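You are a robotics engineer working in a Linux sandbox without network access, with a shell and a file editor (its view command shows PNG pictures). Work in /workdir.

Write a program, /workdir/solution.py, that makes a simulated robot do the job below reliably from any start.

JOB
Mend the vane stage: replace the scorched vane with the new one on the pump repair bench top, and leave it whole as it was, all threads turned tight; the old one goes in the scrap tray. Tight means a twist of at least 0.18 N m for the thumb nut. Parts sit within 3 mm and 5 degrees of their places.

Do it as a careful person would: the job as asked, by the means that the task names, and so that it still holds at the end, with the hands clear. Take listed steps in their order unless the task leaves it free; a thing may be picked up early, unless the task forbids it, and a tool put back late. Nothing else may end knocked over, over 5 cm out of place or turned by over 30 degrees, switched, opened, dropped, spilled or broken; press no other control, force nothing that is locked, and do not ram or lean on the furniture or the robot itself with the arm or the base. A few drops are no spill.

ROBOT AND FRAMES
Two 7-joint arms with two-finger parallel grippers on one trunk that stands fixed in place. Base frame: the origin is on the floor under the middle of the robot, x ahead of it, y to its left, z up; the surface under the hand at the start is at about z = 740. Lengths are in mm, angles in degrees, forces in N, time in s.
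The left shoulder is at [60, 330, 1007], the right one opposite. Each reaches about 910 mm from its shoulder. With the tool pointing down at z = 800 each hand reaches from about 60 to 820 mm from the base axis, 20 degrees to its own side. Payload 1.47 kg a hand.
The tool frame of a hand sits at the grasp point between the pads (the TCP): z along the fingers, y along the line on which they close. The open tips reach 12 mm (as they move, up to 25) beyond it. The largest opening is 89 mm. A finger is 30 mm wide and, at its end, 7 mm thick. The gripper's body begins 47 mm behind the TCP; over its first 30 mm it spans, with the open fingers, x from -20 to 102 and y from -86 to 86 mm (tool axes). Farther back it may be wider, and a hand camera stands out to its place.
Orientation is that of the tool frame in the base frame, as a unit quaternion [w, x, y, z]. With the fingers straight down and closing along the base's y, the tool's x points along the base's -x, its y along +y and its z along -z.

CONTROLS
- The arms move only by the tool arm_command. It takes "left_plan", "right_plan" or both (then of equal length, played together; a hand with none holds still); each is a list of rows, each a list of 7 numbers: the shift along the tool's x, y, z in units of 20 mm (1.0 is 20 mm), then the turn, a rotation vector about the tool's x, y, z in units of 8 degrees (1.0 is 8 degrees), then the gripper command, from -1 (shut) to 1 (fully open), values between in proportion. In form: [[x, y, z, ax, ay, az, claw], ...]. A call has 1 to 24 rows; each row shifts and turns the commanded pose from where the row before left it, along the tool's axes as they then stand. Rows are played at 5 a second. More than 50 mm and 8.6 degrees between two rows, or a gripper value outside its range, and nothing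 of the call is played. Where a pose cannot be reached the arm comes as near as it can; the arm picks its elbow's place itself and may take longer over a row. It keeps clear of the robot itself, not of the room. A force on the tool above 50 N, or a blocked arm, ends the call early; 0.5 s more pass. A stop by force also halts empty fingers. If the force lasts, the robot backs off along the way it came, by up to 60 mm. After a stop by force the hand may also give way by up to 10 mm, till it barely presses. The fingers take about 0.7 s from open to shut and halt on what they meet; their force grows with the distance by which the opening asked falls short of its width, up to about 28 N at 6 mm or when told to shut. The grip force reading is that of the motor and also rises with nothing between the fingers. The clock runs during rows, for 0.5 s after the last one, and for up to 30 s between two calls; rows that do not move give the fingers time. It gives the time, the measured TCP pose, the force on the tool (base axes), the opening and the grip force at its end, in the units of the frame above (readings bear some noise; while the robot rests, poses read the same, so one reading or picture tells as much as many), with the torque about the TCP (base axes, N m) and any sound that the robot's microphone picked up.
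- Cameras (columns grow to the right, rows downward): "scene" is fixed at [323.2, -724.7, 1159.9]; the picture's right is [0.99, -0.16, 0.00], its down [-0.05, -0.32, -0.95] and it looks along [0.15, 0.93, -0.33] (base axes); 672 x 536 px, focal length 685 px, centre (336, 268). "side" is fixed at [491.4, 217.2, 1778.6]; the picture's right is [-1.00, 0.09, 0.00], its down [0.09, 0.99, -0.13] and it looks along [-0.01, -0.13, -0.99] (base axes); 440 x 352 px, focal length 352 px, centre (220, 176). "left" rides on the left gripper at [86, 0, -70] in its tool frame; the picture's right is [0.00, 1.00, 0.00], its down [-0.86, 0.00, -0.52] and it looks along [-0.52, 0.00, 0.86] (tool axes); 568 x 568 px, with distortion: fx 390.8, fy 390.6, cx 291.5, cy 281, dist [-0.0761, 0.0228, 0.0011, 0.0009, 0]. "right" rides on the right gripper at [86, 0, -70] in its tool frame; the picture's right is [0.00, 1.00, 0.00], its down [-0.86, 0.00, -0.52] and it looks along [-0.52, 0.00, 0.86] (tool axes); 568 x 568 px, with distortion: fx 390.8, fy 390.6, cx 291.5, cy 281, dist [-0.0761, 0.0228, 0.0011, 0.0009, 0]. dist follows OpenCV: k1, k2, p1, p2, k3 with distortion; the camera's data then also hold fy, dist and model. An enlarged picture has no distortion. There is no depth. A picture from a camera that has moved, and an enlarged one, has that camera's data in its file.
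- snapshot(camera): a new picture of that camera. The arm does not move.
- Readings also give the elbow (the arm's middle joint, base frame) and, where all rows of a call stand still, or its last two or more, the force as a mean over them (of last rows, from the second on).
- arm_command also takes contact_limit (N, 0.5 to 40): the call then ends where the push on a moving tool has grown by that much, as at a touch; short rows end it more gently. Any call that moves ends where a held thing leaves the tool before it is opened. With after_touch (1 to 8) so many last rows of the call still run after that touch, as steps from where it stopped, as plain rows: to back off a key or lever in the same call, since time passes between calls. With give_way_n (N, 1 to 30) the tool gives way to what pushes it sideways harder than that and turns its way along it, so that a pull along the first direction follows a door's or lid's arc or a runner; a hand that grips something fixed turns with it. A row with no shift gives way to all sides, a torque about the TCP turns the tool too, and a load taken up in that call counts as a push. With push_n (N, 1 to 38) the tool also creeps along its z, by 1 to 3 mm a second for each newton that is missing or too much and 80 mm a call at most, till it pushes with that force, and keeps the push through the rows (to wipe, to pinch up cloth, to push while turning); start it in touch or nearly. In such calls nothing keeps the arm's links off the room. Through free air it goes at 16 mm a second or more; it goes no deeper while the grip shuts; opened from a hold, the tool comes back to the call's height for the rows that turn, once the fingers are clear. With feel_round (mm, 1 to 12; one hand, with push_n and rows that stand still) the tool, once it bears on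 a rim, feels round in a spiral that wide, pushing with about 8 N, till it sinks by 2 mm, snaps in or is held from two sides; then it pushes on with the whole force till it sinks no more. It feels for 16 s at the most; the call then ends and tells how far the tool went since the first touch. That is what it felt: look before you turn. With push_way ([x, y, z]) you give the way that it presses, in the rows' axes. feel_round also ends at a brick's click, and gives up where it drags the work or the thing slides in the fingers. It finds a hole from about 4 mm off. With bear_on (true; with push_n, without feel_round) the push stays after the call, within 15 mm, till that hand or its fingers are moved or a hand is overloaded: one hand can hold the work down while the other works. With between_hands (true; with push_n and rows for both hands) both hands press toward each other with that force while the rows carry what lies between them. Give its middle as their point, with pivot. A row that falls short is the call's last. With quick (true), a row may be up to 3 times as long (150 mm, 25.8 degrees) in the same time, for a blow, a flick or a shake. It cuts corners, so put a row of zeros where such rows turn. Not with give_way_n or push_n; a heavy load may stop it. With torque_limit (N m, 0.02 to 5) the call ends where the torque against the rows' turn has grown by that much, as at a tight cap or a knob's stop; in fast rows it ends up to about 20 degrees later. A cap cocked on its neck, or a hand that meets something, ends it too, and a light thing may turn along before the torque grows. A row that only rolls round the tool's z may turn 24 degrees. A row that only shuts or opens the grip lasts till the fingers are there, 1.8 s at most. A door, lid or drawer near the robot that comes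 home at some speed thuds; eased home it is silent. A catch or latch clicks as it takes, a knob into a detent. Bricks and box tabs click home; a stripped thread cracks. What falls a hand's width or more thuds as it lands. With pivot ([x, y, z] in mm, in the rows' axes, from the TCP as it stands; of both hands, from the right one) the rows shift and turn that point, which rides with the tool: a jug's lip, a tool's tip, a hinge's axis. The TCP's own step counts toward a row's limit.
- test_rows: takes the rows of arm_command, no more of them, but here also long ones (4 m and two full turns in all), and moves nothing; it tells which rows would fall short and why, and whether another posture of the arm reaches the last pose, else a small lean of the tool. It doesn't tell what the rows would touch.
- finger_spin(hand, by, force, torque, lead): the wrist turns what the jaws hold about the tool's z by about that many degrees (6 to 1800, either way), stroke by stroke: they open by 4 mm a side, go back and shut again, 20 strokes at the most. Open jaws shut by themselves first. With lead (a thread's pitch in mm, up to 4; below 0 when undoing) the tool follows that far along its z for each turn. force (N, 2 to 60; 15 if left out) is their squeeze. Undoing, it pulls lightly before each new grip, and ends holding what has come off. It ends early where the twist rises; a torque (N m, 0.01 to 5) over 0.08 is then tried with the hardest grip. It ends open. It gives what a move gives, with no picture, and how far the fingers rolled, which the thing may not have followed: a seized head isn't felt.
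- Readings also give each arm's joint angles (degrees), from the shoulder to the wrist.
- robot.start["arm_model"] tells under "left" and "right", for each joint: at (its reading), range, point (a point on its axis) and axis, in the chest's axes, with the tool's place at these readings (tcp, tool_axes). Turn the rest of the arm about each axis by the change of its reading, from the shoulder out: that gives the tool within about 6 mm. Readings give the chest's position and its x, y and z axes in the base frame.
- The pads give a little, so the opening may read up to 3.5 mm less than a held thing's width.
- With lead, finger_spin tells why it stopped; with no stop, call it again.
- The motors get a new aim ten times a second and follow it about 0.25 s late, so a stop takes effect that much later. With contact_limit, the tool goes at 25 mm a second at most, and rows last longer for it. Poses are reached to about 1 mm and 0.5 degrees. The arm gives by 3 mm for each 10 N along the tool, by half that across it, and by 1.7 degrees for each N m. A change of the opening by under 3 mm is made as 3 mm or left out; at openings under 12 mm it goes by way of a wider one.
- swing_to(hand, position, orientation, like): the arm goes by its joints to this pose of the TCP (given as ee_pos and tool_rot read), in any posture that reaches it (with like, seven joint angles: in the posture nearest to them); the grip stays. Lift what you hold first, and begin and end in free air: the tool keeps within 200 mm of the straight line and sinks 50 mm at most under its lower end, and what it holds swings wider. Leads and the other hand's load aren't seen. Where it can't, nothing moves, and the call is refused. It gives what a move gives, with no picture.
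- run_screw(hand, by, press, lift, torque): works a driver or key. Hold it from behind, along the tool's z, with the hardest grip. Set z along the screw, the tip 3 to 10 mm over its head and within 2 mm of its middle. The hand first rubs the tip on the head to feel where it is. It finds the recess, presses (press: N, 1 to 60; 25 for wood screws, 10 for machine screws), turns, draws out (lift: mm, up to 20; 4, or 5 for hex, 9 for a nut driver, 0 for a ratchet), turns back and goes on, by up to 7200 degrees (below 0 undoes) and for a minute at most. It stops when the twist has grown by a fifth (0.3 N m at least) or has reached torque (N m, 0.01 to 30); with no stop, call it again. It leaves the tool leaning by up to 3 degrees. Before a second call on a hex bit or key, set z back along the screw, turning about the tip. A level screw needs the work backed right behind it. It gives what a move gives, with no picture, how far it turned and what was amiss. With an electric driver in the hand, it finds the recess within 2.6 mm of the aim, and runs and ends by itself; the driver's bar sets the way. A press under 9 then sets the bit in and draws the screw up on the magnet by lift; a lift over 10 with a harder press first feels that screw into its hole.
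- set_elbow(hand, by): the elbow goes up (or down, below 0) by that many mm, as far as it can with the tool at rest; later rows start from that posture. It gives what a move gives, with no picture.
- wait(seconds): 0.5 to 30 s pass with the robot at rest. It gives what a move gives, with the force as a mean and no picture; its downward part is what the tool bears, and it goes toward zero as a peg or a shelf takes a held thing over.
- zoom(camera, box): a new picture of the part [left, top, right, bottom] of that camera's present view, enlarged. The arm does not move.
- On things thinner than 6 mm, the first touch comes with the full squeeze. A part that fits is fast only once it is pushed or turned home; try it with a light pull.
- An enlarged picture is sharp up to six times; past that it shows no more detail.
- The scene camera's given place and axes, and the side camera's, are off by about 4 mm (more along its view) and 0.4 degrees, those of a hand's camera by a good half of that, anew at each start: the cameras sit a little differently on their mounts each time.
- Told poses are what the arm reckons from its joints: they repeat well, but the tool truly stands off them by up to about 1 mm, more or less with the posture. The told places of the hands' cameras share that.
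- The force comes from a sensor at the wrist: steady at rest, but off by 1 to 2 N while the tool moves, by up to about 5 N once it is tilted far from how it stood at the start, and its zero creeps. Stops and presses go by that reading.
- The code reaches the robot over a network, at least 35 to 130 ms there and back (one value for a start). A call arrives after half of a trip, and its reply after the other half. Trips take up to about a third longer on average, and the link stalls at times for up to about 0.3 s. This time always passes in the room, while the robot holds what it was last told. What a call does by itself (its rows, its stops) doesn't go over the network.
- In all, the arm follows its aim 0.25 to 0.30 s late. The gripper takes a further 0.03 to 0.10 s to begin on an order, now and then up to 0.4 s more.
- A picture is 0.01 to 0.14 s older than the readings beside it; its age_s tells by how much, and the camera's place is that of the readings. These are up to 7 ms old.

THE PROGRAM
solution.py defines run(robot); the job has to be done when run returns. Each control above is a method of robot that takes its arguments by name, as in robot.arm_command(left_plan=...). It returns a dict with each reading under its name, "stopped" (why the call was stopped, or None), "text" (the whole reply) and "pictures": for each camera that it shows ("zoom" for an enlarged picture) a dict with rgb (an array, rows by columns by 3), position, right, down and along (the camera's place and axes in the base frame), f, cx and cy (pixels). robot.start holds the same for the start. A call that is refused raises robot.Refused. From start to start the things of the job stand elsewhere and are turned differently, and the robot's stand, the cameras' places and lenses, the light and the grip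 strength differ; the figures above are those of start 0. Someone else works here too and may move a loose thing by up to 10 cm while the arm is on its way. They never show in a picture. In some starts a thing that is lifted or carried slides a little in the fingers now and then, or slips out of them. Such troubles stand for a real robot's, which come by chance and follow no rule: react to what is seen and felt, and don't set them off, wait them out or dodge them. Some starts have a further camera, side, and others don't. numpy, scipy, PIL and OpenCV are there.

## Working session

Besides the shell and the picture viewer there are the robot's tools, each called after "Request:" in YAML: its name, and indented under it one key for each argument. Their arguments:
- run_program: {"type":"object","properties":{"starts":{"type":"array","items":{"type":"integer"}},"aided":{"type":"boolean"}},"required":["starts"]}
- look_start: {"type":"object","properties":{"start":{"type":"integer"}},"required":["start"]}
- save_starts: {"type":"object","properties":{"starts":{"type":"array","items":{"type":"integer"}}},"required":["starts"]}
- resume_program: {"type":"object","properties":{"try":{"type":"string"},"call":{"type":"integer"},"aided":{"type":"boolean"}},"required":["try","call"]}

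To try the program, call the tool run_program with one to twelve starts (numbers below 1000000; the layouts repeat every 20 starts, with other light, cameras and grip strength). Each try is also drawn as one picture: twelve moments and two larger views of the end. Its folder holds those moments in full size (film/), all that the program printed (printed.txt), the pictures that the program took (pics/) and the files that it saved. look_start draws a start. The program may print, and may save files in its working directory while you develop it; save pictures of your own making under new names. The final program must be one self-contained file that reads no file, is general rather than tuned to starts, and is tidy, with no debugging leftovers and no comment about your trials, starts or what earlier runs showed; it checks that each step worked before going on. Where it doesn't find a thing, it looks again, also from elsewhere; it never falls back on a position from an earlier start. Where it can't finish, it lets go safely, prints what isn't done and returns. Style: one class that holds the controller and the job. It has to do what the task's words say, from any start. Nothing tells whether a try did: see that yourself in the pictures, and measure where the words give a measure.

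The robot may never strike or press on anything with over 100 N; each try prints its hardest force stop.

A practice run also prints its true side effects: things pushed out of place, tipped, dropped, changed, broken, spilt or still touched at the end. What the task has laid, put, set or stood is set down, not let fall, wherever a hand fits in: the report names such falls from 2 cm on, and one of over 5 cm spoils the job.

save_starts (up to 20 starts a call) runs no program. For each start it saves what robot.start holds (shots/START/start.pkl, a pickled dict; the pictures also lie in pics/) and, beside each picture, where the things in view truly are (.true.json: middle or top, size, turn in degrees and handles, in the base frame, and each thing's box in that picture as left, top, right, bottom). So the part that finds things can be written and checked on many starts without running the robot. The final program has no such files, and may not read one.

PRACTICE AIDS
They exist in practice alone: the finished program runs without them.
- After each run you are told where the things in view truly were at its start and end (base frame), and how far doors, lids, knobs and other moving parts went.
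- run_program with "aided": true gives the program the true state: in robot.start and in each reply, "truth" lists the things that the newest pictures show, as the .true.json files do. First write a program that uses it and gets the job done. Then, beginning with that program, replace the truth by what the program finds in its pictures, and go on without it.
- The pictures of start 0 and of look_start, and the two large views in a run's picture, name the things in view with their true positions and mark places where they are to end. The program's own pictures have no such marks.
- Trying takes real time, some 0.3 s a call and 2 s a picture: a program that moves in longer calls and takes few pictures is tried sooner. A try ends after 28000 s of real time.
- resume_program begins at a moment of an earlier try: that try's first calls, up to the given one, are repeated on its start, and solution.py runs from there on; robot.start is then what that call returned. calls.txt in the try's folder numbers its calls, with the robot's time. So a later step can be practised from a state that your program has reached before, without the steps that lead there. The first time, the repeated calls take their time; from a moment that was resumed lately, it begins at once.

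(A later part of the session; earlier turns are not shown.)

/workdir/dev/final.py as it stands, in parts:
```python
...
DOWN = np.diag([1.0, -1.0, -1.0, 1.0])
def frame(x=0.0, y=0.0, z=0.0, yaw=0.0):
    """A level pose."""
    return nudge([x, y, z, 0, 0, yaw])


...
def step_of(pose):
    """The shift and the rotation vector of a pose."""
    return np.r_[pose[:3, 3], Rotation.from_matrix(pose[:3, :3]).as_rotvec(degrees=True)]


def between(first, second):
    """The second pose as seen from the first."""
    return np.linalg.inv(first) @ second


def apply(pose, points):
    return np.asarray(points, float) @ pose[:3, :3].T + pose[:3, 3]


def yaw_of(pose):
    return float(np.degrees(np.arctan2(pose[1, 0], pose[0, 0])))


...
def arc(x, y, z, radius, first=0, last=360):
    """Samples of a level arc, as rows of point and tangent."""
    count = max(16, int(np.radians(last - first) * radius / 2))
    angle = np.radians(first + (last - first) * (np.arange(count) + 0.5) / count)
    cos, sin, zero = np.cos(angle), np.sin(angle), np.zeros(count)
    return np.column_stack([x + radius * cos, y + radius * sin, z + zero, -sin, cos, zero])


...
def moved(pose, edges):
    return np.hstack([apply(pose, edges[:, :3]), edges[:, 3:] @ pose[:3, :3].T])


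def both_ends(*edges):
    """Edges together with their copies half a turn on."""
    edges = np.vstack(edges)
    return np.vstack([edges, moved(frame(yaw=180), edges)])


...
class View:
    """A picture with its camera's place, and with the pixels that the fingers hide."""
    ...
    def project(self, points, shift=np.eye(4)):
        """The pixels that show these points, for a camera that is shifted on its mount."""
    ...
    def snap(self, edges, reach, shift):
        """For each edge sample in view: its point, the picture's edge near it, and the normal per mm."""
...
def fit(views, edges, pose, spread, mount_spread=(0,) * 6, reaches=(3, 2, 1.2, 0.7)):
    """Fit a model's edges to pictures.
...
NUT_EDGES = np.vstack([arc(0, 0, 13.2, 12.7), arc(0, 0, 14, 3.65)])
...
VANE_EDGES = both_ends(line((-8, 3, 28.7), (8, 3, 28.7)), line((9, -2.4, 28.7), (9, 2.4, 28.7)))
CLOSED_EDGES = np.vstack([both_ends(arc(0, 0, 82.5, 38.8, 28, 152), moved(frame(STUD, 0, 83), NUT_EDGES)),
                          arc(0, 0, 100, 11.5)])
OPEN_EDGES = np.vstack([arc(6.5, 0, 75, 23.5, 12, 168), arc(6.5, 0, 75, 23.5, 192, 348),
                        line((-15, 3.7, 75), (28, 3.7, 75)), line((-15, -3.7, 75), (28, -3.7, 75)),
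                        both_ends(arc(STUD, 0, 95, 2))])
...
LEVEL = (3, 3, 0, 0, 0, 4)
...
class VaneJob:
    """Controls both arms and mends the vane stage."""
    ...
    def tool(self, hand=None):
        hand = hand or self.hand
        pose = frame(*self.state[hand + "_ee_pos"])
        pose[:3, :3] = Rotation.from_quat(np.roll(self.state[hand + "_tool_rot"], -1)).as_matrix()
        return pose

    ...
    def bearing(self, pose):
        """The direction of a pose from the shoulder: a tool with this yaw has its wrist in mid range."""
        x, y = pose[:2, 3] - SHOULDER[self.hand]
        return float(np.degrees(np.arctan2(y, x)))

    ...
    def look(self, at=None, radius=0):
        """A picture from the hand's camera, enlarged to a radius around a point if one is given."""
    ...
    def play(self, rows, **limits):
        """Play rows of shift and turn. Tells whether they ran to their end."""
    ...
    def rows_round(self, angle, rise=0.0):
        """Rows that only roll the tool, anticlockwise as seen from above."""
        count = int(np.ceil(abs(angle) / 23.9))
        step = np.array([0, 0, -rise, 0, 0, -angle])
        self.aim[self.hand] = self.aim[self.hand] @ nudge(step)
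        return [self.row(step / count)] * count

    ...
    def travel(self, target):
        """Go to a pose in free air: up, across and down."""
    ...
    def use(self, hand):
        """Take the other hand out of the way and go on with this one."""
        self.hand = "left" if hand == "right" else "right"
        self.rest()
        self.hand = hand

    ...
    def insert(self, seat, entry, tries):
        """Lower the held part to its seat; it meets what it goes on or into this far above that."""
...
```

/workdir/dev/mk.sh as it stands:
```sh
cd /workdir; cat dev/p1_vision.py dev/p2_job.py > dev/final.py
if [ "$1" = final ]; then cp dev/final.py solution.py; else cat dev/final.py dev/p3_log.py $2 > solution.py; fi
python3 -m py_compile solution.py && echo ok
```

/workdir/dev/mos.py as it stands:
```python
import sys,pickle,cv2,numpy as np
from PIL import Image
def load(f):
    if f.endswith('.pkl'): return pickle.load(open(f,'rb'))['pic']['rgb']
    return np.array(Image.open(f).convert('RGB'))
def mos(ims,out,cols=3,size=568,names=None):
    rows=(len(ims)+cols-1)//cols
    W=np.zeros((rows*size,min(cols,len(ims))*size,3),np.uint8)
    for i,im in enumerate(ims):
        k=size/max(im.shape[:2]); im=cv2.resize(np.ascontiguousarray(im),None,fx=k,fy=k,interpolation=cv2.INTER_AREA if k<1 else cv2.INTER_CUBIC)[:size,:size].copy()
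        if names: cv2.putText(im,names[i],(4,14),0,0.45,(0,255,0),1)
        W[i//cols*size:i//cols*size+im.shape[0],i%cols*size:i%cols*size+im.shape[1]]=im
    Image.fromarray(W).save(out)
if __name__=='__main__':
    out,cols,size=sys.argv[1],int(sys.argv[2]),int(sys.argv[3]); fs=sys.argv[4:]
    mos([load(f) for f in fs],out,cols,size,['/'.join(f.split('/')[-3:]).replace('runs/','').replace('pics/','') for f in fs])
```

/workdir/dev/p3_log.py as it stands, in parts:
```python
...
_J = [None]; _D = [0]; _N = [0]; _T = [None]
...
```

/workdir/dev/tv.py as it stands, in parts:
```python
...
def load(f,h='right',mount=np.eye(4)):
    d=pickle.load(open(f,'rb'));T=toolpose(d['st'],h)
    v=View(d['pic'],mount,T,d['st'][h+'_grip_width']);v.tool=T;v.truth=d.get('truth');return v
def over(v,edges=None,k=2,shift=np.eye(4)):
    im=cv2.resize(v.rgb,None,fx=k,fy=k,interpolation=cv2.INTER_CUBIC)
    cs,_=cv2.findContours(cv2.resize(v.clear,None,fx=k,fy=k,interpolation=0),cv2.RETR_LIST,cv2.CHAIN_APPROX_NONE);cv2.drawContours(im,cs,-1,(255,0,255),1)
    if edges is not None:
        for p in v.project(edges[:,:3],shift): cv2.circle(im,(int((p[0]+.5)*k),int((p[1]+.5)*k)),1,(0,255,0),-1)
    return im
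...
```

Request:
run_program:
  starts: [1]
  aided: true

```text
start 1: the program ran to its end; ended at 33 s after 58 calls; force stops 0; side effects: none; picture: runs/016_start1/film.png
truly, at the start (base frame, mm): vane middle [606.0, -200.0, 758.0], turned -90.0 degrees; stator ring middle [546.0, 50.0, 801.0], turned -90.0 degrees; end cover middle [546.0, 50.0, 828.0], turned -90.0 degrees; thumb nut middle [546.0, 100.0, 830.0], turned -90.0 degrees; thumb nut middle [546.0, 0.0, 830.0], turned -90.0 degrees; scrap top [476.0, 346.0, 744.0], turned -68.0 degrees; scrap tray middle [476.0, 346.0, 752.0], turned -68.0 degrees
truly, at the end (base frame, mm): vane middle [606.0, -200.0, 758.0], turned -90.0 degrees; stator ring middle [546.0, 50.0, 801.0], turned -90.0 degrees; end cover middle [546.0, 50.0, 828.0], turned -90.0 degrees; thumb nut middle [546.0, 100.0, 830.0], turned -90.0 degrees; thumb nut middle [546.0, 0.0, 830.0], turned -90.0 degrees; scrap top [476.0, 346.0, 744.0], turned -68.0 degrees; vane stage leaflet middle [792.0, 15.0, 873.0], turned -72.0 degrees; scrap tray middle [476.0, 346.0, 752.0], turned -68.0 degrees
[1.2 0. ] p [ 1.8 -0.1  0.2] cam [ 1.7 -1.2 -0.4] stage [-0.05  0.17] 90.40 0.68 [57.3  -0.01 -0.22]
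ax0 aim [1.5 0. ] p [1.7 0.  0.3] cam [ 1.5 -1.1 -0.4] stage [-0.16  0.24] 90.40 0.68 [57.3   0.   -0.21]
ax0 aim [1.8 0. ] p [1.7 0.  0.2] cam [ 1.5 -1.1 -0.4] stage [-0.15  0.22] 90.40 0.70 [57.3   0.01 -0.21]
ax0 aim [2.1 0. ] p [ 2.7 -0.1  0.5] cam [ 2.4 -1.7 -0.5] stage [-0.33 -0.  ] 90.38 0.67 [57.3   0.   -0.22]
ax0 aim [2.4 0. ] p [2.6 0.  0.6] cam [ 2.3 -1.6 -0.5] stage [-0.31  0.04] 90.36 0.66 [57.3   0.01 -0.22]
ax0 aim [2.7 0. ] p [2.9 0.7 0.4] cam [ 2.9 -0.6 -0.6] stage [-0.02  0.09] 90.36 0.65 [57.3  -0.01 -0.21]
ax0 aim [3. 0.] p [2.9 0.7 0.6] cam [ 2.9 -0.7 -0.5] stage [-0.04  0.04] 90.36 0.67 [57.3  -0.01 -0.21]
ax0 aim [3.3 0. ] p [4.  0.3 0.3] cam [ 3.9 -1.  -0.6] stage [-0.04  0.23] 90.36 0.67 [57.3  -0.01 -0.22]
ax0 aim [3.6 0. ] p [3.9 0.3 0.4] cam [ 3.9 -0.9 -0.5] stage [0.04 0.24] 90.36 0.68 [57.3   0.   -0.21]
ax1 aim [3.6 0.3] p [3.9 0.4 0.4] cam [ 3.9 -0.9 -0.5] stage [0.04 0.21] 90.35 0.67 [57.3   0.   -0.21]
ax1 aim [3.6 0.6] p [3.9 0.4 0.4] cam [ 3.9 -0.9 -0.5] stage [0.03 0.24] 90.34 0.68 [57.3   0.   -0.21]
ax1 aim [3.6 0.9] p [4.3 1.3 0.3] cam [ 4.1  0.  -0.7] stage [-0.02  0.09] 90.38 0.66 [57.3   0.02 -0.22]
ax1 aim [3.6 1.2] p [4.4 1.3 0.4] cam [ 4.1 -0.1 -0.6] stage [-0.06  0.02] 90.39 0.64 [57.3   0.01 -0.22]
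ax1 aim [3.6 1.5] p [4.4 1.3 0.3] cam [ 4.1 -0.1 -0.6] stage [-0.04  0.04] 90.37 0.65 [57.3   0.01 -0.22]
ax1 aim [3.6 1.8] p [4.6 2.3 0.3] cam [ 4.4  0.9 -0.5] stage [0.01 0.12] 90.39 0.67 [57.3   0.02 -0.21]
ax1 aim [3.6 2.1] p [4.6 2.2 0.2] cam [ 4.4  0.8 -0.5] stage [-0.02 -0.02] 90.41 0.69 [57.3   0.01 -0.21]
ax1 aim [3.6 2.4] p [3.5 2.8 0.4] cam [ 3.3  1.2 -0.6] stage [-0.04  0.04] 90.41 0.67 [57.3   0.03 -0.21]
ax1 aim [3.6 2.7] p [3.6 2.7 0.4] cam [ 3.4  1.1 -0.5] stage [-0.06 -0.01] 90.39 0.66 [57.3   0.02 -0.21]
ax1 aim [3.6 3. ] p [3.9 3.6 0.2] cam [ 3.8  2.2 -0.7] stage [-0.03  0.22] 90.40 0.65 [57.3   0.01 -0.21]
ax1 aim [3.6 3.3] p [3.9 3.5 0.2] cam [ 3.8  2.2 -0.7] stage [-0.01  0.28] 90.41 0.65 [57.3   0.01 -0.21]
ax1 aim [3.6 3.6] p [3.9 3.5 0.2] cam [ 3.8  2.2 -0.7] stage [-0.02  0.27] 90.42 0.67 [57.3   0.01 -0.21]
['stopped', 'text', 'taken', 'truth', 'pictures'] 0.11
refused [[1, 1, 0, 0, 0, 2.9, 1]] row 1 steps farther than a row can; nothing moved
refused [[0, 0, -1, 0, 0, 2.9, 1]] row 1 steps farther than a row can; nothing moved
ok [[0, 0, 0, 0.01, 0, 2.9, 1]]
ok [[0, 0, 0, 0, 0, -3.0, 1]]
```

```bash
cd /workdir; head -16 runs/016_start1/printed.txt | cut -c1-150
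```

```text
arr aim [0. 0.] p [ 0.9  0.6 -0.1] cam [ 0.9 -0.8 -0.8] stage [0. 0.] 90.45 0.70 [57.3  -0.03 -0.27]
wait aim [0. 0.] p [0.8 0.5 0.4] cam [ 0.7 -1.  -0.4] stage [ 0.04 -0.06] 90.38 0.70 [57.3   0.03 -0.21]
ax0 aim [0.3 0. ] p [0.8 0.5 0.3] cam [ 0.7 -1.  -0.4] stage [ 0.04 -0.04] 90.37 0.71 [57.3   0.03 -0.21]
ax0 aim [0.6 0. ] p [0.8 0.5 0.3] cam [ 0.7 -1.  -0.4] stage [ 0.04 -0.05] 90.38 0.70 [57.3   0.03 -0.21]
ax0 aim [0.9 0. ] p [0.8 0.5 0.4] cam [ 0.7 -1.  -0.4] stage [ 0.03 -0.03] 90.40 0.71 [57.3   0.03 -0.21]
ax0 aim [1.2 0. ] p [ 1.8 -0.1  0.2] cam [ 1.7 -1.2 -0.4] stage [-0.05  0.17] 90.40 0.68 [57.3  -0.01 -0.22]
ax0 aim [1.5 0. ] p [1.7 0.  0.3] cam [ 1.5 -1.1 -0.4] stage [-0.16  0.24] 90.40 0.68 [57.3   0.   -0.21]
ax0 aim [1.8 0. ] p [1.7 0.  0.2] cam [ 1.5 -1.1 -0.4] stage [-0.15  0.22] 90.40 0.70 [57.3   0.01 -0.21]
ax0 aim [2.1 0. ] p [ 2.7 -0.1  0.5] cam [ 2.4 -1.7 -0.5] stage [-0.33 -0.  ] 90.38 0.67 [57.3   0.   -0.22]
ax0 aim [2.4 0. ] p [2.6 0.  0.6] cam [ 2.3 -1.6 -0.5] stage [-0.31  0.04] 90.36 0.66 [57.3   0.01 -0.22]
ax0 aim [2.7 0. ] p [2.9 0.7 0.4] cam [ 2.9 -0.6 -0.6] stage [-0.02  0.09] 90.36 0.65 [57.3  -0.01 -0.21]
ax0 aim [3. 0.] p [2.9 0.7 0.6] cam [ 2.9 -0.7 -0.5] stage [-0.04  0.04] 90.36 0.67 [57.3  -0.01 -0.21]
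ax0 aim [3.3 0. ] p [4.  0.3 0.3] cam [ 3.9 -1.  -0.6] stage [-0.04  0.23] 90.36 0.67 [57.3  -0.01 -0.22]
ax0 aim [3.6 0. ] p [3.9 0.3 0.4] cam [ 3.9 -0.9 -0.5] stage [0.04 0.24] 90.36 0.68 [57.3   0.   -0.21]
ax1 aim [3.6 0.3] p [3.9 0.4 0.4] cam [ 3.9 -0.9 -0.5] stage [0.04 0.21] 90.35 0.67 [57.3   0.   -0.21]
ax1 aim [3.6 0.6] p [3.9 0.4 0.4] cam [ 3.9 -0.9 -0.5] stage [0.03 0.24] 90.34 0.68 [57.3   0.   -0.21]
```

```bash
cd /workdir; cat > dev/lv.py <<'EOF'
import sys,pickle,glob; sys.path.insert(0,'/workdir/dev')
from final import *
from mos import mos
from tv import over
np.set_printoptions(precision=2,suppress=True,linewidth=170)
def V(run,n):
    d=pickle.load(open(glob.glob(f'/workdir/runs/{run}*')[0]+'/v%03d.pkl'%n,'rb')); v=View.__new__(View); v.__dict__.update(d)
    v.rgb=cv2.imdecode(d['rgb'],-1); v.clear=cv2.imdecode(d['clear'],-1); v.smooth=cv2.GaussianBlur(v.rgb.astype(np.float32),(0,0),0.8); return v
if __name__=='__main__':
    run=sys.argv[1]; ns=[int(a) for a in sys.argv[2:]]
    mos([V(run,n).rgb for n in ns],'/workdir/v.png',min(4,len(ns)),470,['%s v%d'%(run,n) for n in ns])
EOF
cat > dev/t_cal.py <<'EOF'
from lv import *
import copy
for run,c in (('014_start1',(546,50)),('014_start2',(446,50))):
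  for ns in (range(1,6),range(6,11)):
    vs=[V(run,n) for n in ns]; S=frame(*c,739.8,90)
    P,M,q=fit(vs,CLOSED_EDGES,S,LEVEL,(2.5,2.5,2.5,.3,.3,.3),reaches=(5,3,2,1.2,.7,.7))
    print(run,step_of(between(S,P)),step_of(M),round(q,2))
    for v in vs:
        w=copy.copy(v); w.pose=v.pose@M
        p,_,q=fit([w],CLOSED_EDGES,P,(3,3,3,0,0,3)); 
        sub=[step_of(between(P,fit([w],E,P,(3,3,0,0,0,0))[0]))[:2] for E in (CLOSED_EDGES[abs(CLOSED_EDGES[:,2]-82.5)<.1],CLOSED_EDGES[abs(CLOSED_EDGES[:,2]-96.2)<.1],CLOSED_EDGES[abs(CLOSED_EDGES[:,2]-97)<.1],CLOSED_EDGES[abs(CLOSED_EDGES[:,2]-100)<.1])]
        print('   h %.0f z %.0f'%(yaw_of(v.tool),v.tool[2,3]),step_of(between(P,p))[[0,1,2,5]],round(q,2),'rim,nut,hole,knob',*sub)
    if run[-1]=='1' and ns[0]==6:
        ims=[]
        for v in vs[1:4]:
            im=over(v,moved(P,CLOSED_EDGES),4,M); u=v.project(apply(P,(0,0,90)),M)*4; ims.append(im[max(int(u[1])-700,0):int(u[1])+700,int(u[0])-700:int(u[0])+700])
        mos(ims[:2],'/workdir/v.png',2,1000)
EOF
cd dev; python3 t_cal.py
```

```text
014_start1 [ 0.43 -0.79  0.    0.    0.    0.57] [-1.95 -0.46 -4.05 -0.07  0.4  -0.34] 0.62
   h -120 z 932 [ 0.11 -0.13 -1.4  -0.46] 0.72 rim,nut,hole,knob [-1.07  0.12] [-0.1   0.04] [-0.97  0.93] [-0.59  0.43]
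   h -120 z 880 [ 0.52  0.1  -0.23  0.39] 0.67 rim,nut,hole,knob [0.44 0.21] [ 0.91 -0.25] [-0.05  0.61] [0.26 0.19]
   h -29 z 880 [ 0.16 -0.9   0.7   0.01] 0.68 rim,nut,hole,knob [ 0.5  -0.59] [0.45 0.11] [-0.24 -0.78] [ 0.34 -0.39]
   h 61 z 879 [ 0.06 -0.25  0.41  0.02] 0.71 rim,nut,hole,knob [-0.15 -0.14] [-0.48 -0.08] [-0.45 -0.09] [ 0.11 -0.16]
   h 60 z 930 [-0.01  0.01  0.19 -0.04] 0.7 rim,nut,hole,knob [0.31 0.22] [-0.34  0.31] [ 0.31 -0.1 ] [ 0.05 -0.05]
014_start1 [-0.84  0.77  0.    0.    0.    0.31] [-3.55 -1.1  -0.72 -0.37  0.28  0.15] 0.62
   h 128 z 931 [-0.27 -0.44 -1.42  0.09] 0.65 rim,nut,hole,knob [ 1.06 -0.28] [ 0.03 -0.01] [0.2 1. ] [0.4  0.48]
   h 128 z 879 [ 0.05 -0.13 -0.13 -0.09] 0.63 rim,nut,hole,knob [ 0.14 -0.08] [-0.2 -0. ] [0.57 0.53] [0.18 0.27]
   h 38 z 879 [-0.05 -0.38  1.08 -0.12] 0.71 rim,nut,hole,knob [-0.8   0.38] [-0.73  0.66] [-0.45  0.54] [-0.18  0.07]
   h -52 z 880 [-0.26 -0.24  0.29 -0.19] 0.71 rim,nut,hole,knob [-0.07 -0.12] [ 0.14 -0.26] [-0.47 -0.24] [ 0.02 -0.08]
   h -52 z 930 [-0.07 -0.21  0.56 -0.05] 0.66 rim,nut,hole,knob [0.12 0.09] [ 0.32 -0.18] [-0.73 -0.31] [-0.13 -0.26]
014_start2 [-0.57  0.08  0.    0.    0.   -0.93] [ 0.57 -1.21 -0.98 -0.26 -0.6   0.57] 0.64
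   h -126 z 924 [ 0.55 -0.47 -2.48 -0.43] 0.67 rim,nut,hole,knob [0.36 0.24] [-0.24  0.18] [-0.75  0.87] [-0.7   0.45]
   h -126 z 880 [ 0.06 -0.01  0.07  0.04] 0.64 rim,nut,hole,knob [ 0.01 -0.07] [0.52 0.03] [-0.3   0.45] [0.02 0.09]
   h -36 z 880 [-0.   -0.22  0.39  0.02] 0.68 rim,nut,hole,knob [ 0.39 -0.23] [0.36 0.51] [-0.46 -0.12] [ 0.09 -0.03]
   h 54 z 880 [ 0.3  -0.08  0.13 -0.15] 0.74 rim,nut,hole,knob [ 0.4  -0.03] [-0.14  0.09] [ 0.74 -0.34] [0.08 0.14]
   h 54 z 930 [-0.17 -0.25  0.69 -0.  ] 0.68 rim,nut,hole,knob [-0.12  0.03] [-0.88  0.04] [ 0.12 -0.38] [-0.34 -0.13]
014_start2 [ 0.41 -0.34  0.    0.    0.   -0.25] [ 2.58  0.15 -4.19 -0.01  0.01  0.07] 0.68
   h 134 z 931 [-0.14 -0.27 -0.52 -0.01] 0.69 rim,nut,hole,knob [ 0.01 -0.1 ] [-0.18 -0.54] [0.55 0.42] [0.15 0.08]
   h 134 z 880 [0.37 0.22 0.16 0.04] 0.68 rim,nut,hole,knob [0.4  0.14] [-0.08 -0.06] [0.82 0.53] [0.35 0.22]
   h 44 z 880 [-0.03 -0.12  0.45  0.15] 0.74 rim,nut,hole,knob [-0.19  0.03] [-0.31  0.36] [-0.27  0.08] [-0.21  0.2 ]
   h -46 z 880 [-0.6  -0.79  0.75 -0.03] 0.66 rim,nut,hole,knob [-0.15 -0.35] [ 0.   -0.04] [-1.08 -0.89] [-0.44 -0.4 ]
   h -46 z 930 [ 0.11  0.07 -0.32 -0.21] 0.72 rim,nut,hole,knob [ 0.04 -0.1 ] [0.43 0.44] [-0.39 -0.32] [ 0.   -0.03]
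```

View /workdir/v.png

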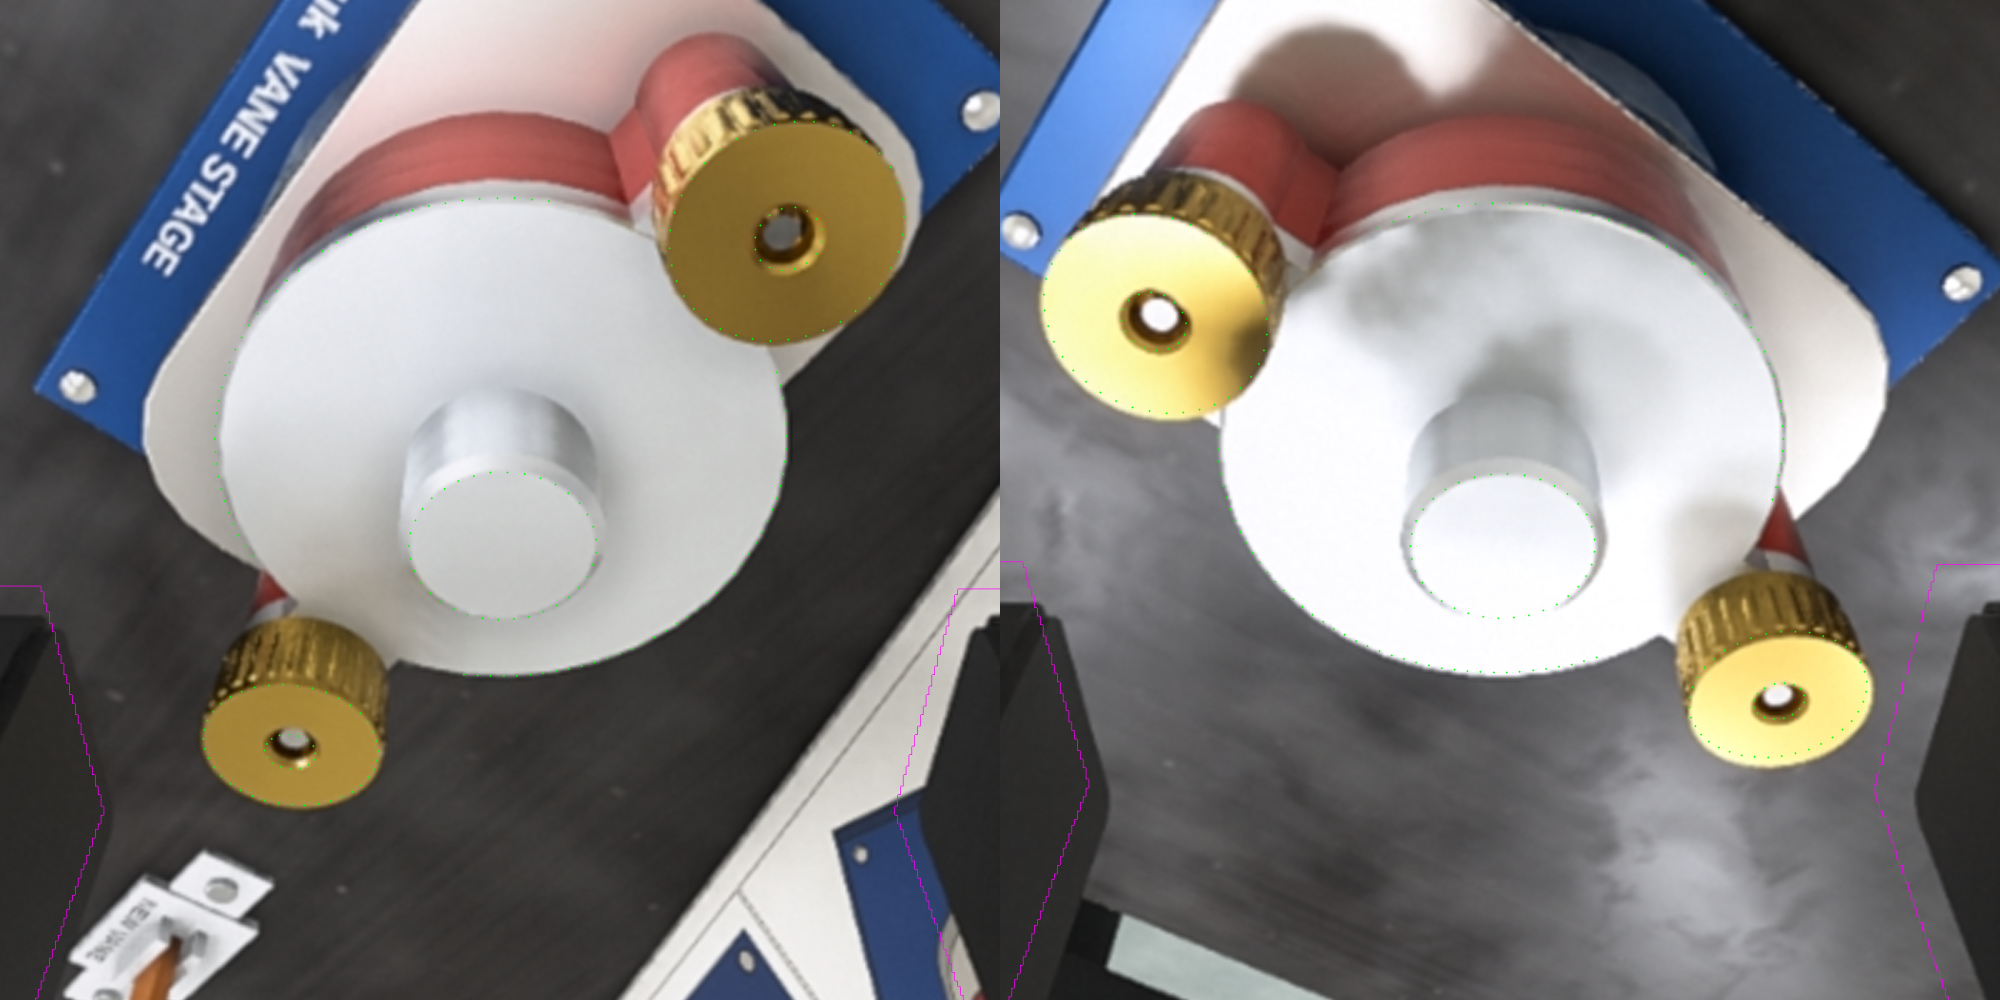

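```bash
cd /workdir/dev; cat > t1.py <<'EOF'
from lv import *
ims=[]
for run,n,E,P in (('014_start1',20,OPEN_EDGES,frame(545.6,48.7,739.8,90.2)),('014_start1',22,VANE_EDGES,frame(544.7,28.3,825.7,90.4)),('014_start1',21,VANE_EDGES,frame(604.2,-200.5,743.7,93.6)),('014_start2',30,NUT_EDGES,frame(315.9,62.5,740)),('014_start2',35,NUT_EDGES,frame(446.3,0.4,829)),('014_start2',34,NUT_EDGES,frame(445.1,1.1,847))):
    v=V(run,n); ims.append(over(v,moved(P,E),2))
mos(ims,'/workdir/v.png',3,660)
EOF
python3 t1.py
```

```text
(no output)
```

View /workdir/v.png

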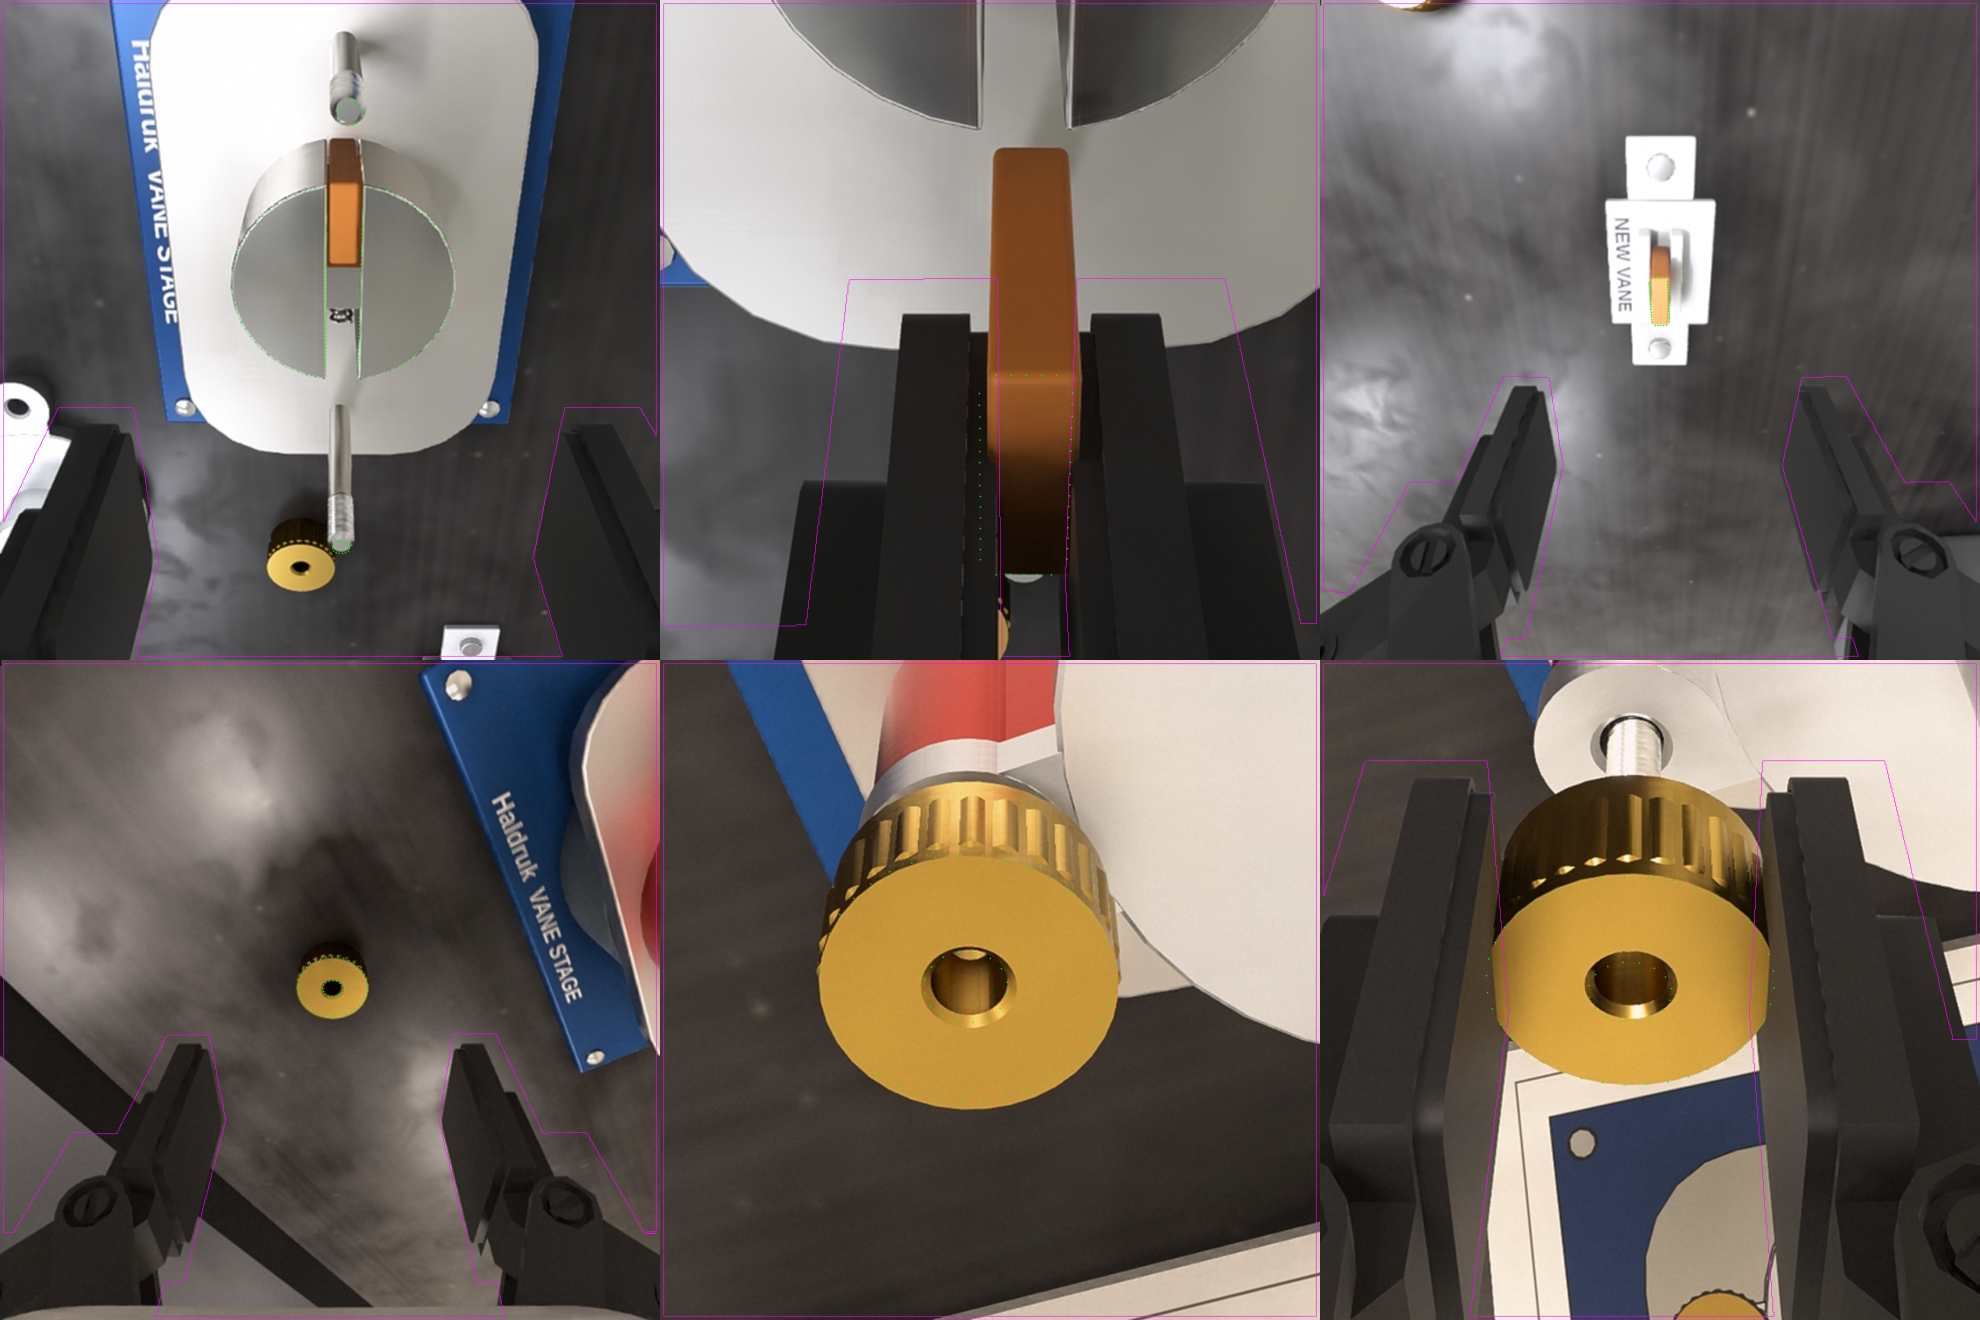

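```bash
cd /workdir; cat > dev/e2.py <<'EOF'

def run(robot):
    j=VaneJob(robot); _J[0]=j; j.start_tool=dict(j.aim)
    c=[t for t in robot.start['truth'] if t['name']=='end cover'][0]['centre']; S=frame(c[0],c[1],740,90)
    j.use('right')
    for h,turns in ((135,(135,90,45,0,-45,-90,-135)),(190,(-135,-45,45,135))):
        for t in turns:
            j.travel(frame(c[0],c[1],740+h,j.bearing(S)+t)@DOWN) if h>150 or t==135 else j.play(j.rows_round(-45))
            j.state=robot.wait(seconds=0.5)
            j.look(apply(S,(0,0,90)),72)
    j.look()
EOF
sh dev/mk.sh dev dev/e2.py
```

```text
ok
```

Request:
run_program:
  starts: [1,3,4,7]
  aided: true

```text
start 1: the program ran to its end; ended at 34 s after 35 calls; force stops 0; side effects: none; picture: runs/017_start1/film.png
truly, at the start (base frame, mm): vane middle [606.0, -200.0, 758.0], turned -90.0 degrees; stator ring middle [546.0, 50.0, 801.0], turned -90.0 degrees; end cover middle [546.0, 50.0, 828.0], turned -90.0 degrees; thumb nut middle [546.0, 100.0, 830.0], turned -90.0 degrees; thumb nut middle [546.0, 0.0, 830.0], turned -90.0 degrees; scrap top [476.0, 346.0, 744.0], turned -68.0 degrees; scrap tray middle [476.0, 346.0, 752.0], turned -68.0 degrees
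truly, at the end (base frame, mm): vane middle [606.0, -200.0, 758.0], turned -90.0 degrees; stator ring middle [546.0, 50.0, 801.0], turned -90.0 degrees; end cover middle [546.0, 50.0, 828.0], turned -90.0 degrees; thumb nut middle [546.0, 100.0, 830.0], turned -90.0 degrees; thumb nut middle [546.0, 0.0, 830.0], turned -90.0 degrees; scrap top [476.0, 346.0, 744.0], turned -68.0 degrees; vane stage leaflet middle [792.0, 15.0, 873.0], turned -72.0 degrees; scrap tray middle [476.0, 346.0, 752.0], turned -68.0 degrees

start 3: the program ran to its end; ended at 34 s after 35 calls; force stops 0; side effects: none; picture: runs/017_start3/film.png
truly, at the start (base frame, mm): vane middle [556.0, -250.0, 758.0], turned -90.0 degrees; stator ring middle [496.0, 0.0, 801.0], turned -90.0 degrees; end cover middle [496.0, 0.0, 828.0], turned -90.0 degrees; thumb nut middle [496.0, 50.0, 830.0], turned -90.0 degrees; thumb nut middle [496.0, -50.0, 830.0], turned -90.0 degrees; scrap top [486.0, 325.0, 744.0], turned -70.0 degrees; scrap tray middle [486.0, 325.0, 752.0], turned -70.0 degrees; vane stage leaflet middle [759.0, -41.0, 873.0], turned -76.0 degrees
truly, at the end (base frame, mm): vane middle [556.0, -250.0, 758.0], turned -90.0 degrees; stator ring middle [496.0, 0.0, 801.0], turned -90.0 degrees; end cover middle [496.0, 0.0, 828.0], turned -90.0 degrees; thumb nut middle [496.0, 50.0, 830.0], turned -90.0 degrees; thumb nut middle [496.0, -50.0, 830.0], turned -90.0 degrees; scrap top [486.0, 325.0, 744.0], turned -70.0 degrees; vane stage leaflet middle [759.0, -41.0, 873.0], turned -76.0 degrees; scrap tray middle [486.0, 325.0, 752.0], turned -70.0 degrees

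start 4: the program ran to its end; ended at 34 s after 35 calls; force stops 0; side effects: none; picture: runs/017_start4/film.png
truly, at the start (base frame, mm): vane middle [606.0, -350.0, 758.0], turned -90.0 degrees; stator ring middle [546.0, -100.0, 801.0], turned -90.0 degrees; end cover middle [546.0, -100.0, 828.0], turned -90.0 degrees; thumb nut middle [546.0, -50.0, 830.0], turned -90.0 degrees; thumb nut middle [546.0, -150.0, 830.0], turned -90.0 degrees; scrap top [573.0, 181.0, 744.0], turned -108.0 degrees; scrap tray middle [573.0, 181.0, 752.0], turned -108.0 degrees
truly, at the end (base frame, mm): vane middle [606.0, -350.0, 758.0], turned -90.0 degrees; stator ring middle [546.0, -100.0, 801.0], turned -90.0 degrees; end cover middle [546.0, -100.0, 828.0], turned -90.0 degrees; thumb nut middle [546.0, -50.0, 830.0], turned -90.0 degrees; thumb nut middle [546.0, -150.0, 830.0], turned -90.0 degrees; scrap top [573.0, 181.0, 744.0], turned -108.0 degrees; vane stage leaflet middle [795.0, -146.0, 873.0], turned -79.0 degrees; scrap tray middle [573.0, 181.0, 752.0], turned -108.0 degrees

start 7: the program ran to its end; ended at 35 s after 35 calls; force stops 0; side effects: none; picture: runs/017_start7/film.png
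truly, at the start (base frame, mm): vane middle [656.0, -200.0, 758.0], turned -90.0 degrees; stator ring middle [596.0, 50.0, 801.0], turned -90.0 degrees; end cover middle [596.0, 50.0, 828.0], turned -90.0 degrees; thumb nut middle [596.0, 100.0, 830.0], turned -90.0 degrees; thumb nut middle [596.0, 0.0, 830.0], turned -90.0 degrees; scrap top [556.0, 280.0, 744.0], turned -63.0 degrees; scrap tray middle [556.0, 280.0, 752.0], turned -63.0 degrees
truly, at the end (base frame, mm): vane middle [656.0, -200.0, 758.0], turned -90.0 degrees; stator ring middle [596.0, 50.0, 801.0], turned -90.0 degrees; end cover middle [596.0, 50.0, 828.0], turned -90.0 degrees; thumb nut middle [596.0, 100.0, 830.0], turned -90.0 degrees; thumb nut middle [596.0, 0.0, 830.0], turned -90.0 degrees; scrap top [556.0, 280.0, 744.0], turned -63.0 degrees; scrap tray middle [556.0, 280.0, 752.0], turned -63.0 degrees; vane stage leaflet middle [884.0, 96.0, 873.0], turned -80.0 degrees
```

```bash
cd /workdir/dev; cat > t_cal.py <<'EOF'
from lv import *
import copy
def model(rc=38.3,rn=12.0,rh=3.7,rk=11.5):
    return dict(rim=both_ends(arc(0,0,83,rc,28,152)),nut=both_ends(arc(50,0,97,rn)),hole=both_ends(arc(50,0,97,rh)),knob=arc(0,0,100,rk))
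if __name__=='__main__':
  m=model(); E=np.vstack(list(m.values()))
  H={k:[] for k in m}
  for run,c in (('017_start1',(546,50)),('017_start3',(496,0)),('017_start4',(546,-100)),('017_start7',(596,50))):
    vs=[V(run,n) for n in range(1,12)]; S=frame(*c,740,90)
    P,M,q=fit(vs,E,S,LEVEL,(2.5,2.5,2.5,.3,.3,.3),reaches=(5,3,2,1.2,.7,.5,.4))
    print(run,step_of(between(S,P)),step_of(M),round(q,2))
    out=[]
    for v in vs:
        w=copy.copy(v); w.pose=v.pose@M
        p,_,q=fit([w],E,P,(3,3,0,0,0,3),reaches=(1.2,.7,.5,.4)); out.append(step_of(between(P,p))[[0,1,5]])
        for k,e in m.items():
            e2=moved(P,e); seen,f,px,nm=w.snap(e2,.6,np.eye(4))
            d=((px-w.project(e2[f,:3]))*nm).sum(1)
            ctr=np.c_[np.sign(e[f,0])*50*(k in('nut','hole')),0*d,e[f,2]]; o=apply(P,e[f,:3])-apply(P,ctr); o/=np.linalg.norm(o,axis=1)[:,None]
            sg=((w.project(e2[f,:3]+o)-w.project(e2[f,:3]))*nm).sum(1)
            to=w.pose[:3,3]-e2[f,:3]; to[:,2]=0; to/=np.linalg.norm(to,axis=1)[:,None]
            H[k]+=list(zip((o*to).sum(1),d/sg))
    print(np.array(out).T)
    w=V(run,12); w.pose=w.pose@M; print('snapshot',step_of(between(P,fit([w],E,P,(3,3,0,0,0,3),reaches=(1.2,.7,.5,.4))[0])))
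  for k,h in H.items():
    h=np.array(h); print(k,[ (np.round(np.percentile(h[(h[:,0]>a)&(h[:,0]<=a+.5),1],[20,50,80]),2).tolist()) for a in (-1,-.5,0,.5)])
EOF
python3 t_cal.py
```

```text
017_start1 [-0.92  0.45  0.    0.    0.   -0.89] [-1.5   1.26 -0.11  0.25 -0.45  0.34] 0.65
[[-0.07 -0.05  0.23  0.03  0.    0.18 -0.    0.17 -0.12 -0.35  0.14]
 [ 0.03  0.05 -0.09 -0.16 -0.13  0.19  0.   -0.18  0.53  0.1  -0.01]
 [ 0.3  -0.24  0.35  0.44  0.35 -0.23 -0.18 -0.05 -0.41 -0.34 -0.36]]
snapshot [-0.03  0.11  0.    0.    0.   -0.26]
017_start3 [ 1.84  0.56  0.    0.    0.   -0.52] [1.64 1.47 0.65 0.42 0.05 0.09] 0.63
[[ 0.03  0.01 -0.08 -0.08  0.05  0.3  -0.09 -0.02  0.29 -0.38 -0.1 ]
 [ 0.08 -0.05  0.01 -0.13 -0.03  0.03  0.12 -0.15  0.5  -0.03 -0.24]
 [ 0.06 -0.22  0.58  0.45  0.17 -0.07  0.94 -0.05 -0.46 -0.2  -0.52]]
snapshot [-0.05  0.07  0.    0.    0.   -0.62]
017_start4 [ 0.83 -1.5   0.    0.    0.   -0.51] [ 0.61  2.21 -2.4   0.18 -0.07 -0.21] 0.63
[[ 0.04  0.02 -0.09  0.25 -0.07  0.23 -0.02  0.27 -0.11 -0.25 -0.11]
 [ 0.24  0.06 -0.07 -0.16 -0.01  0.08  0.03 -0.13 -0.04  0.13 -0.69]
 [-0.02 -0.1   0.57  1.15  0.03 -0.01  1.09 -0.04 -0.1  -0.06 -0.43]]
snapshot [-0.27 -0.57  0.    0.    0.   -0.44]
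017_start7 [-0.87  0.22  0.    0.    0.   -0.93] [-0.63  1.97 -3.    0.38 -0.35 -0.07] 0.63
[[-0.1   0.32 -0.03 -0.15  0.07 -0.02 -0.04 -0.01  0.09 -0.2   0.35]
 [ 0.03  0.24 -0.21 -0.14  0.02  0.04 -0.14 -0.05  0.22 -0.05  0.09]
 [-0.07 -0.25  0.51  0.37  0.15 -0.09  0.3  -0.31 -0.34 -0.07 -0.41]]
snapshot [ 0.41  0.19  0.    0.    0.   -0.69]
rim [[-0.22, -0.06, 0.1], [-0.23, -0.01, 0.16], [-0.35, 0.0, 0.17], [-0.18, 0.02, 0.16]]
nut [[0.2, 0.52, 0.86], [0.08, 0.36, 0.69], [-0.04, 0.31, 0.63], [-0.05, 0.39, 0.93]]
hole [[-0.43, -0.04, 0.3], [-0.45, -0.19, 0.17], [-0.55, -0.14, 0.34], [-0.56, -0.19, 0.25]]
knob [[-0.08, 0.09, 0.29], [-0.2, -0.08, 0.03], [-0.39, -0.26, -0.13], [-0.62, -0.49, -0.37]]
```

```bash
cd /workdir/dev; cat > t2.py <<'EOF'
from t_cal import *
m=model(); E=np.vstack(list(m.values()))
run,c='017_start4',(546,-100)
vs=[V(run,n) for n in range(1,12)]; S=frame(*c,740,90)
P,M,q=fit(vs,E,S,LEVEL,(2.5,2.5,2.5,.3,.3,.3),reaches=(5,3,2,1.2,.7,.5,.4))
mos([over(vs[i],moved(P,E),2,M) for i in (1,3)],'/workdir/v.png',2,1000)
EOF
python3 t2.py
```

```text
(no output)
```

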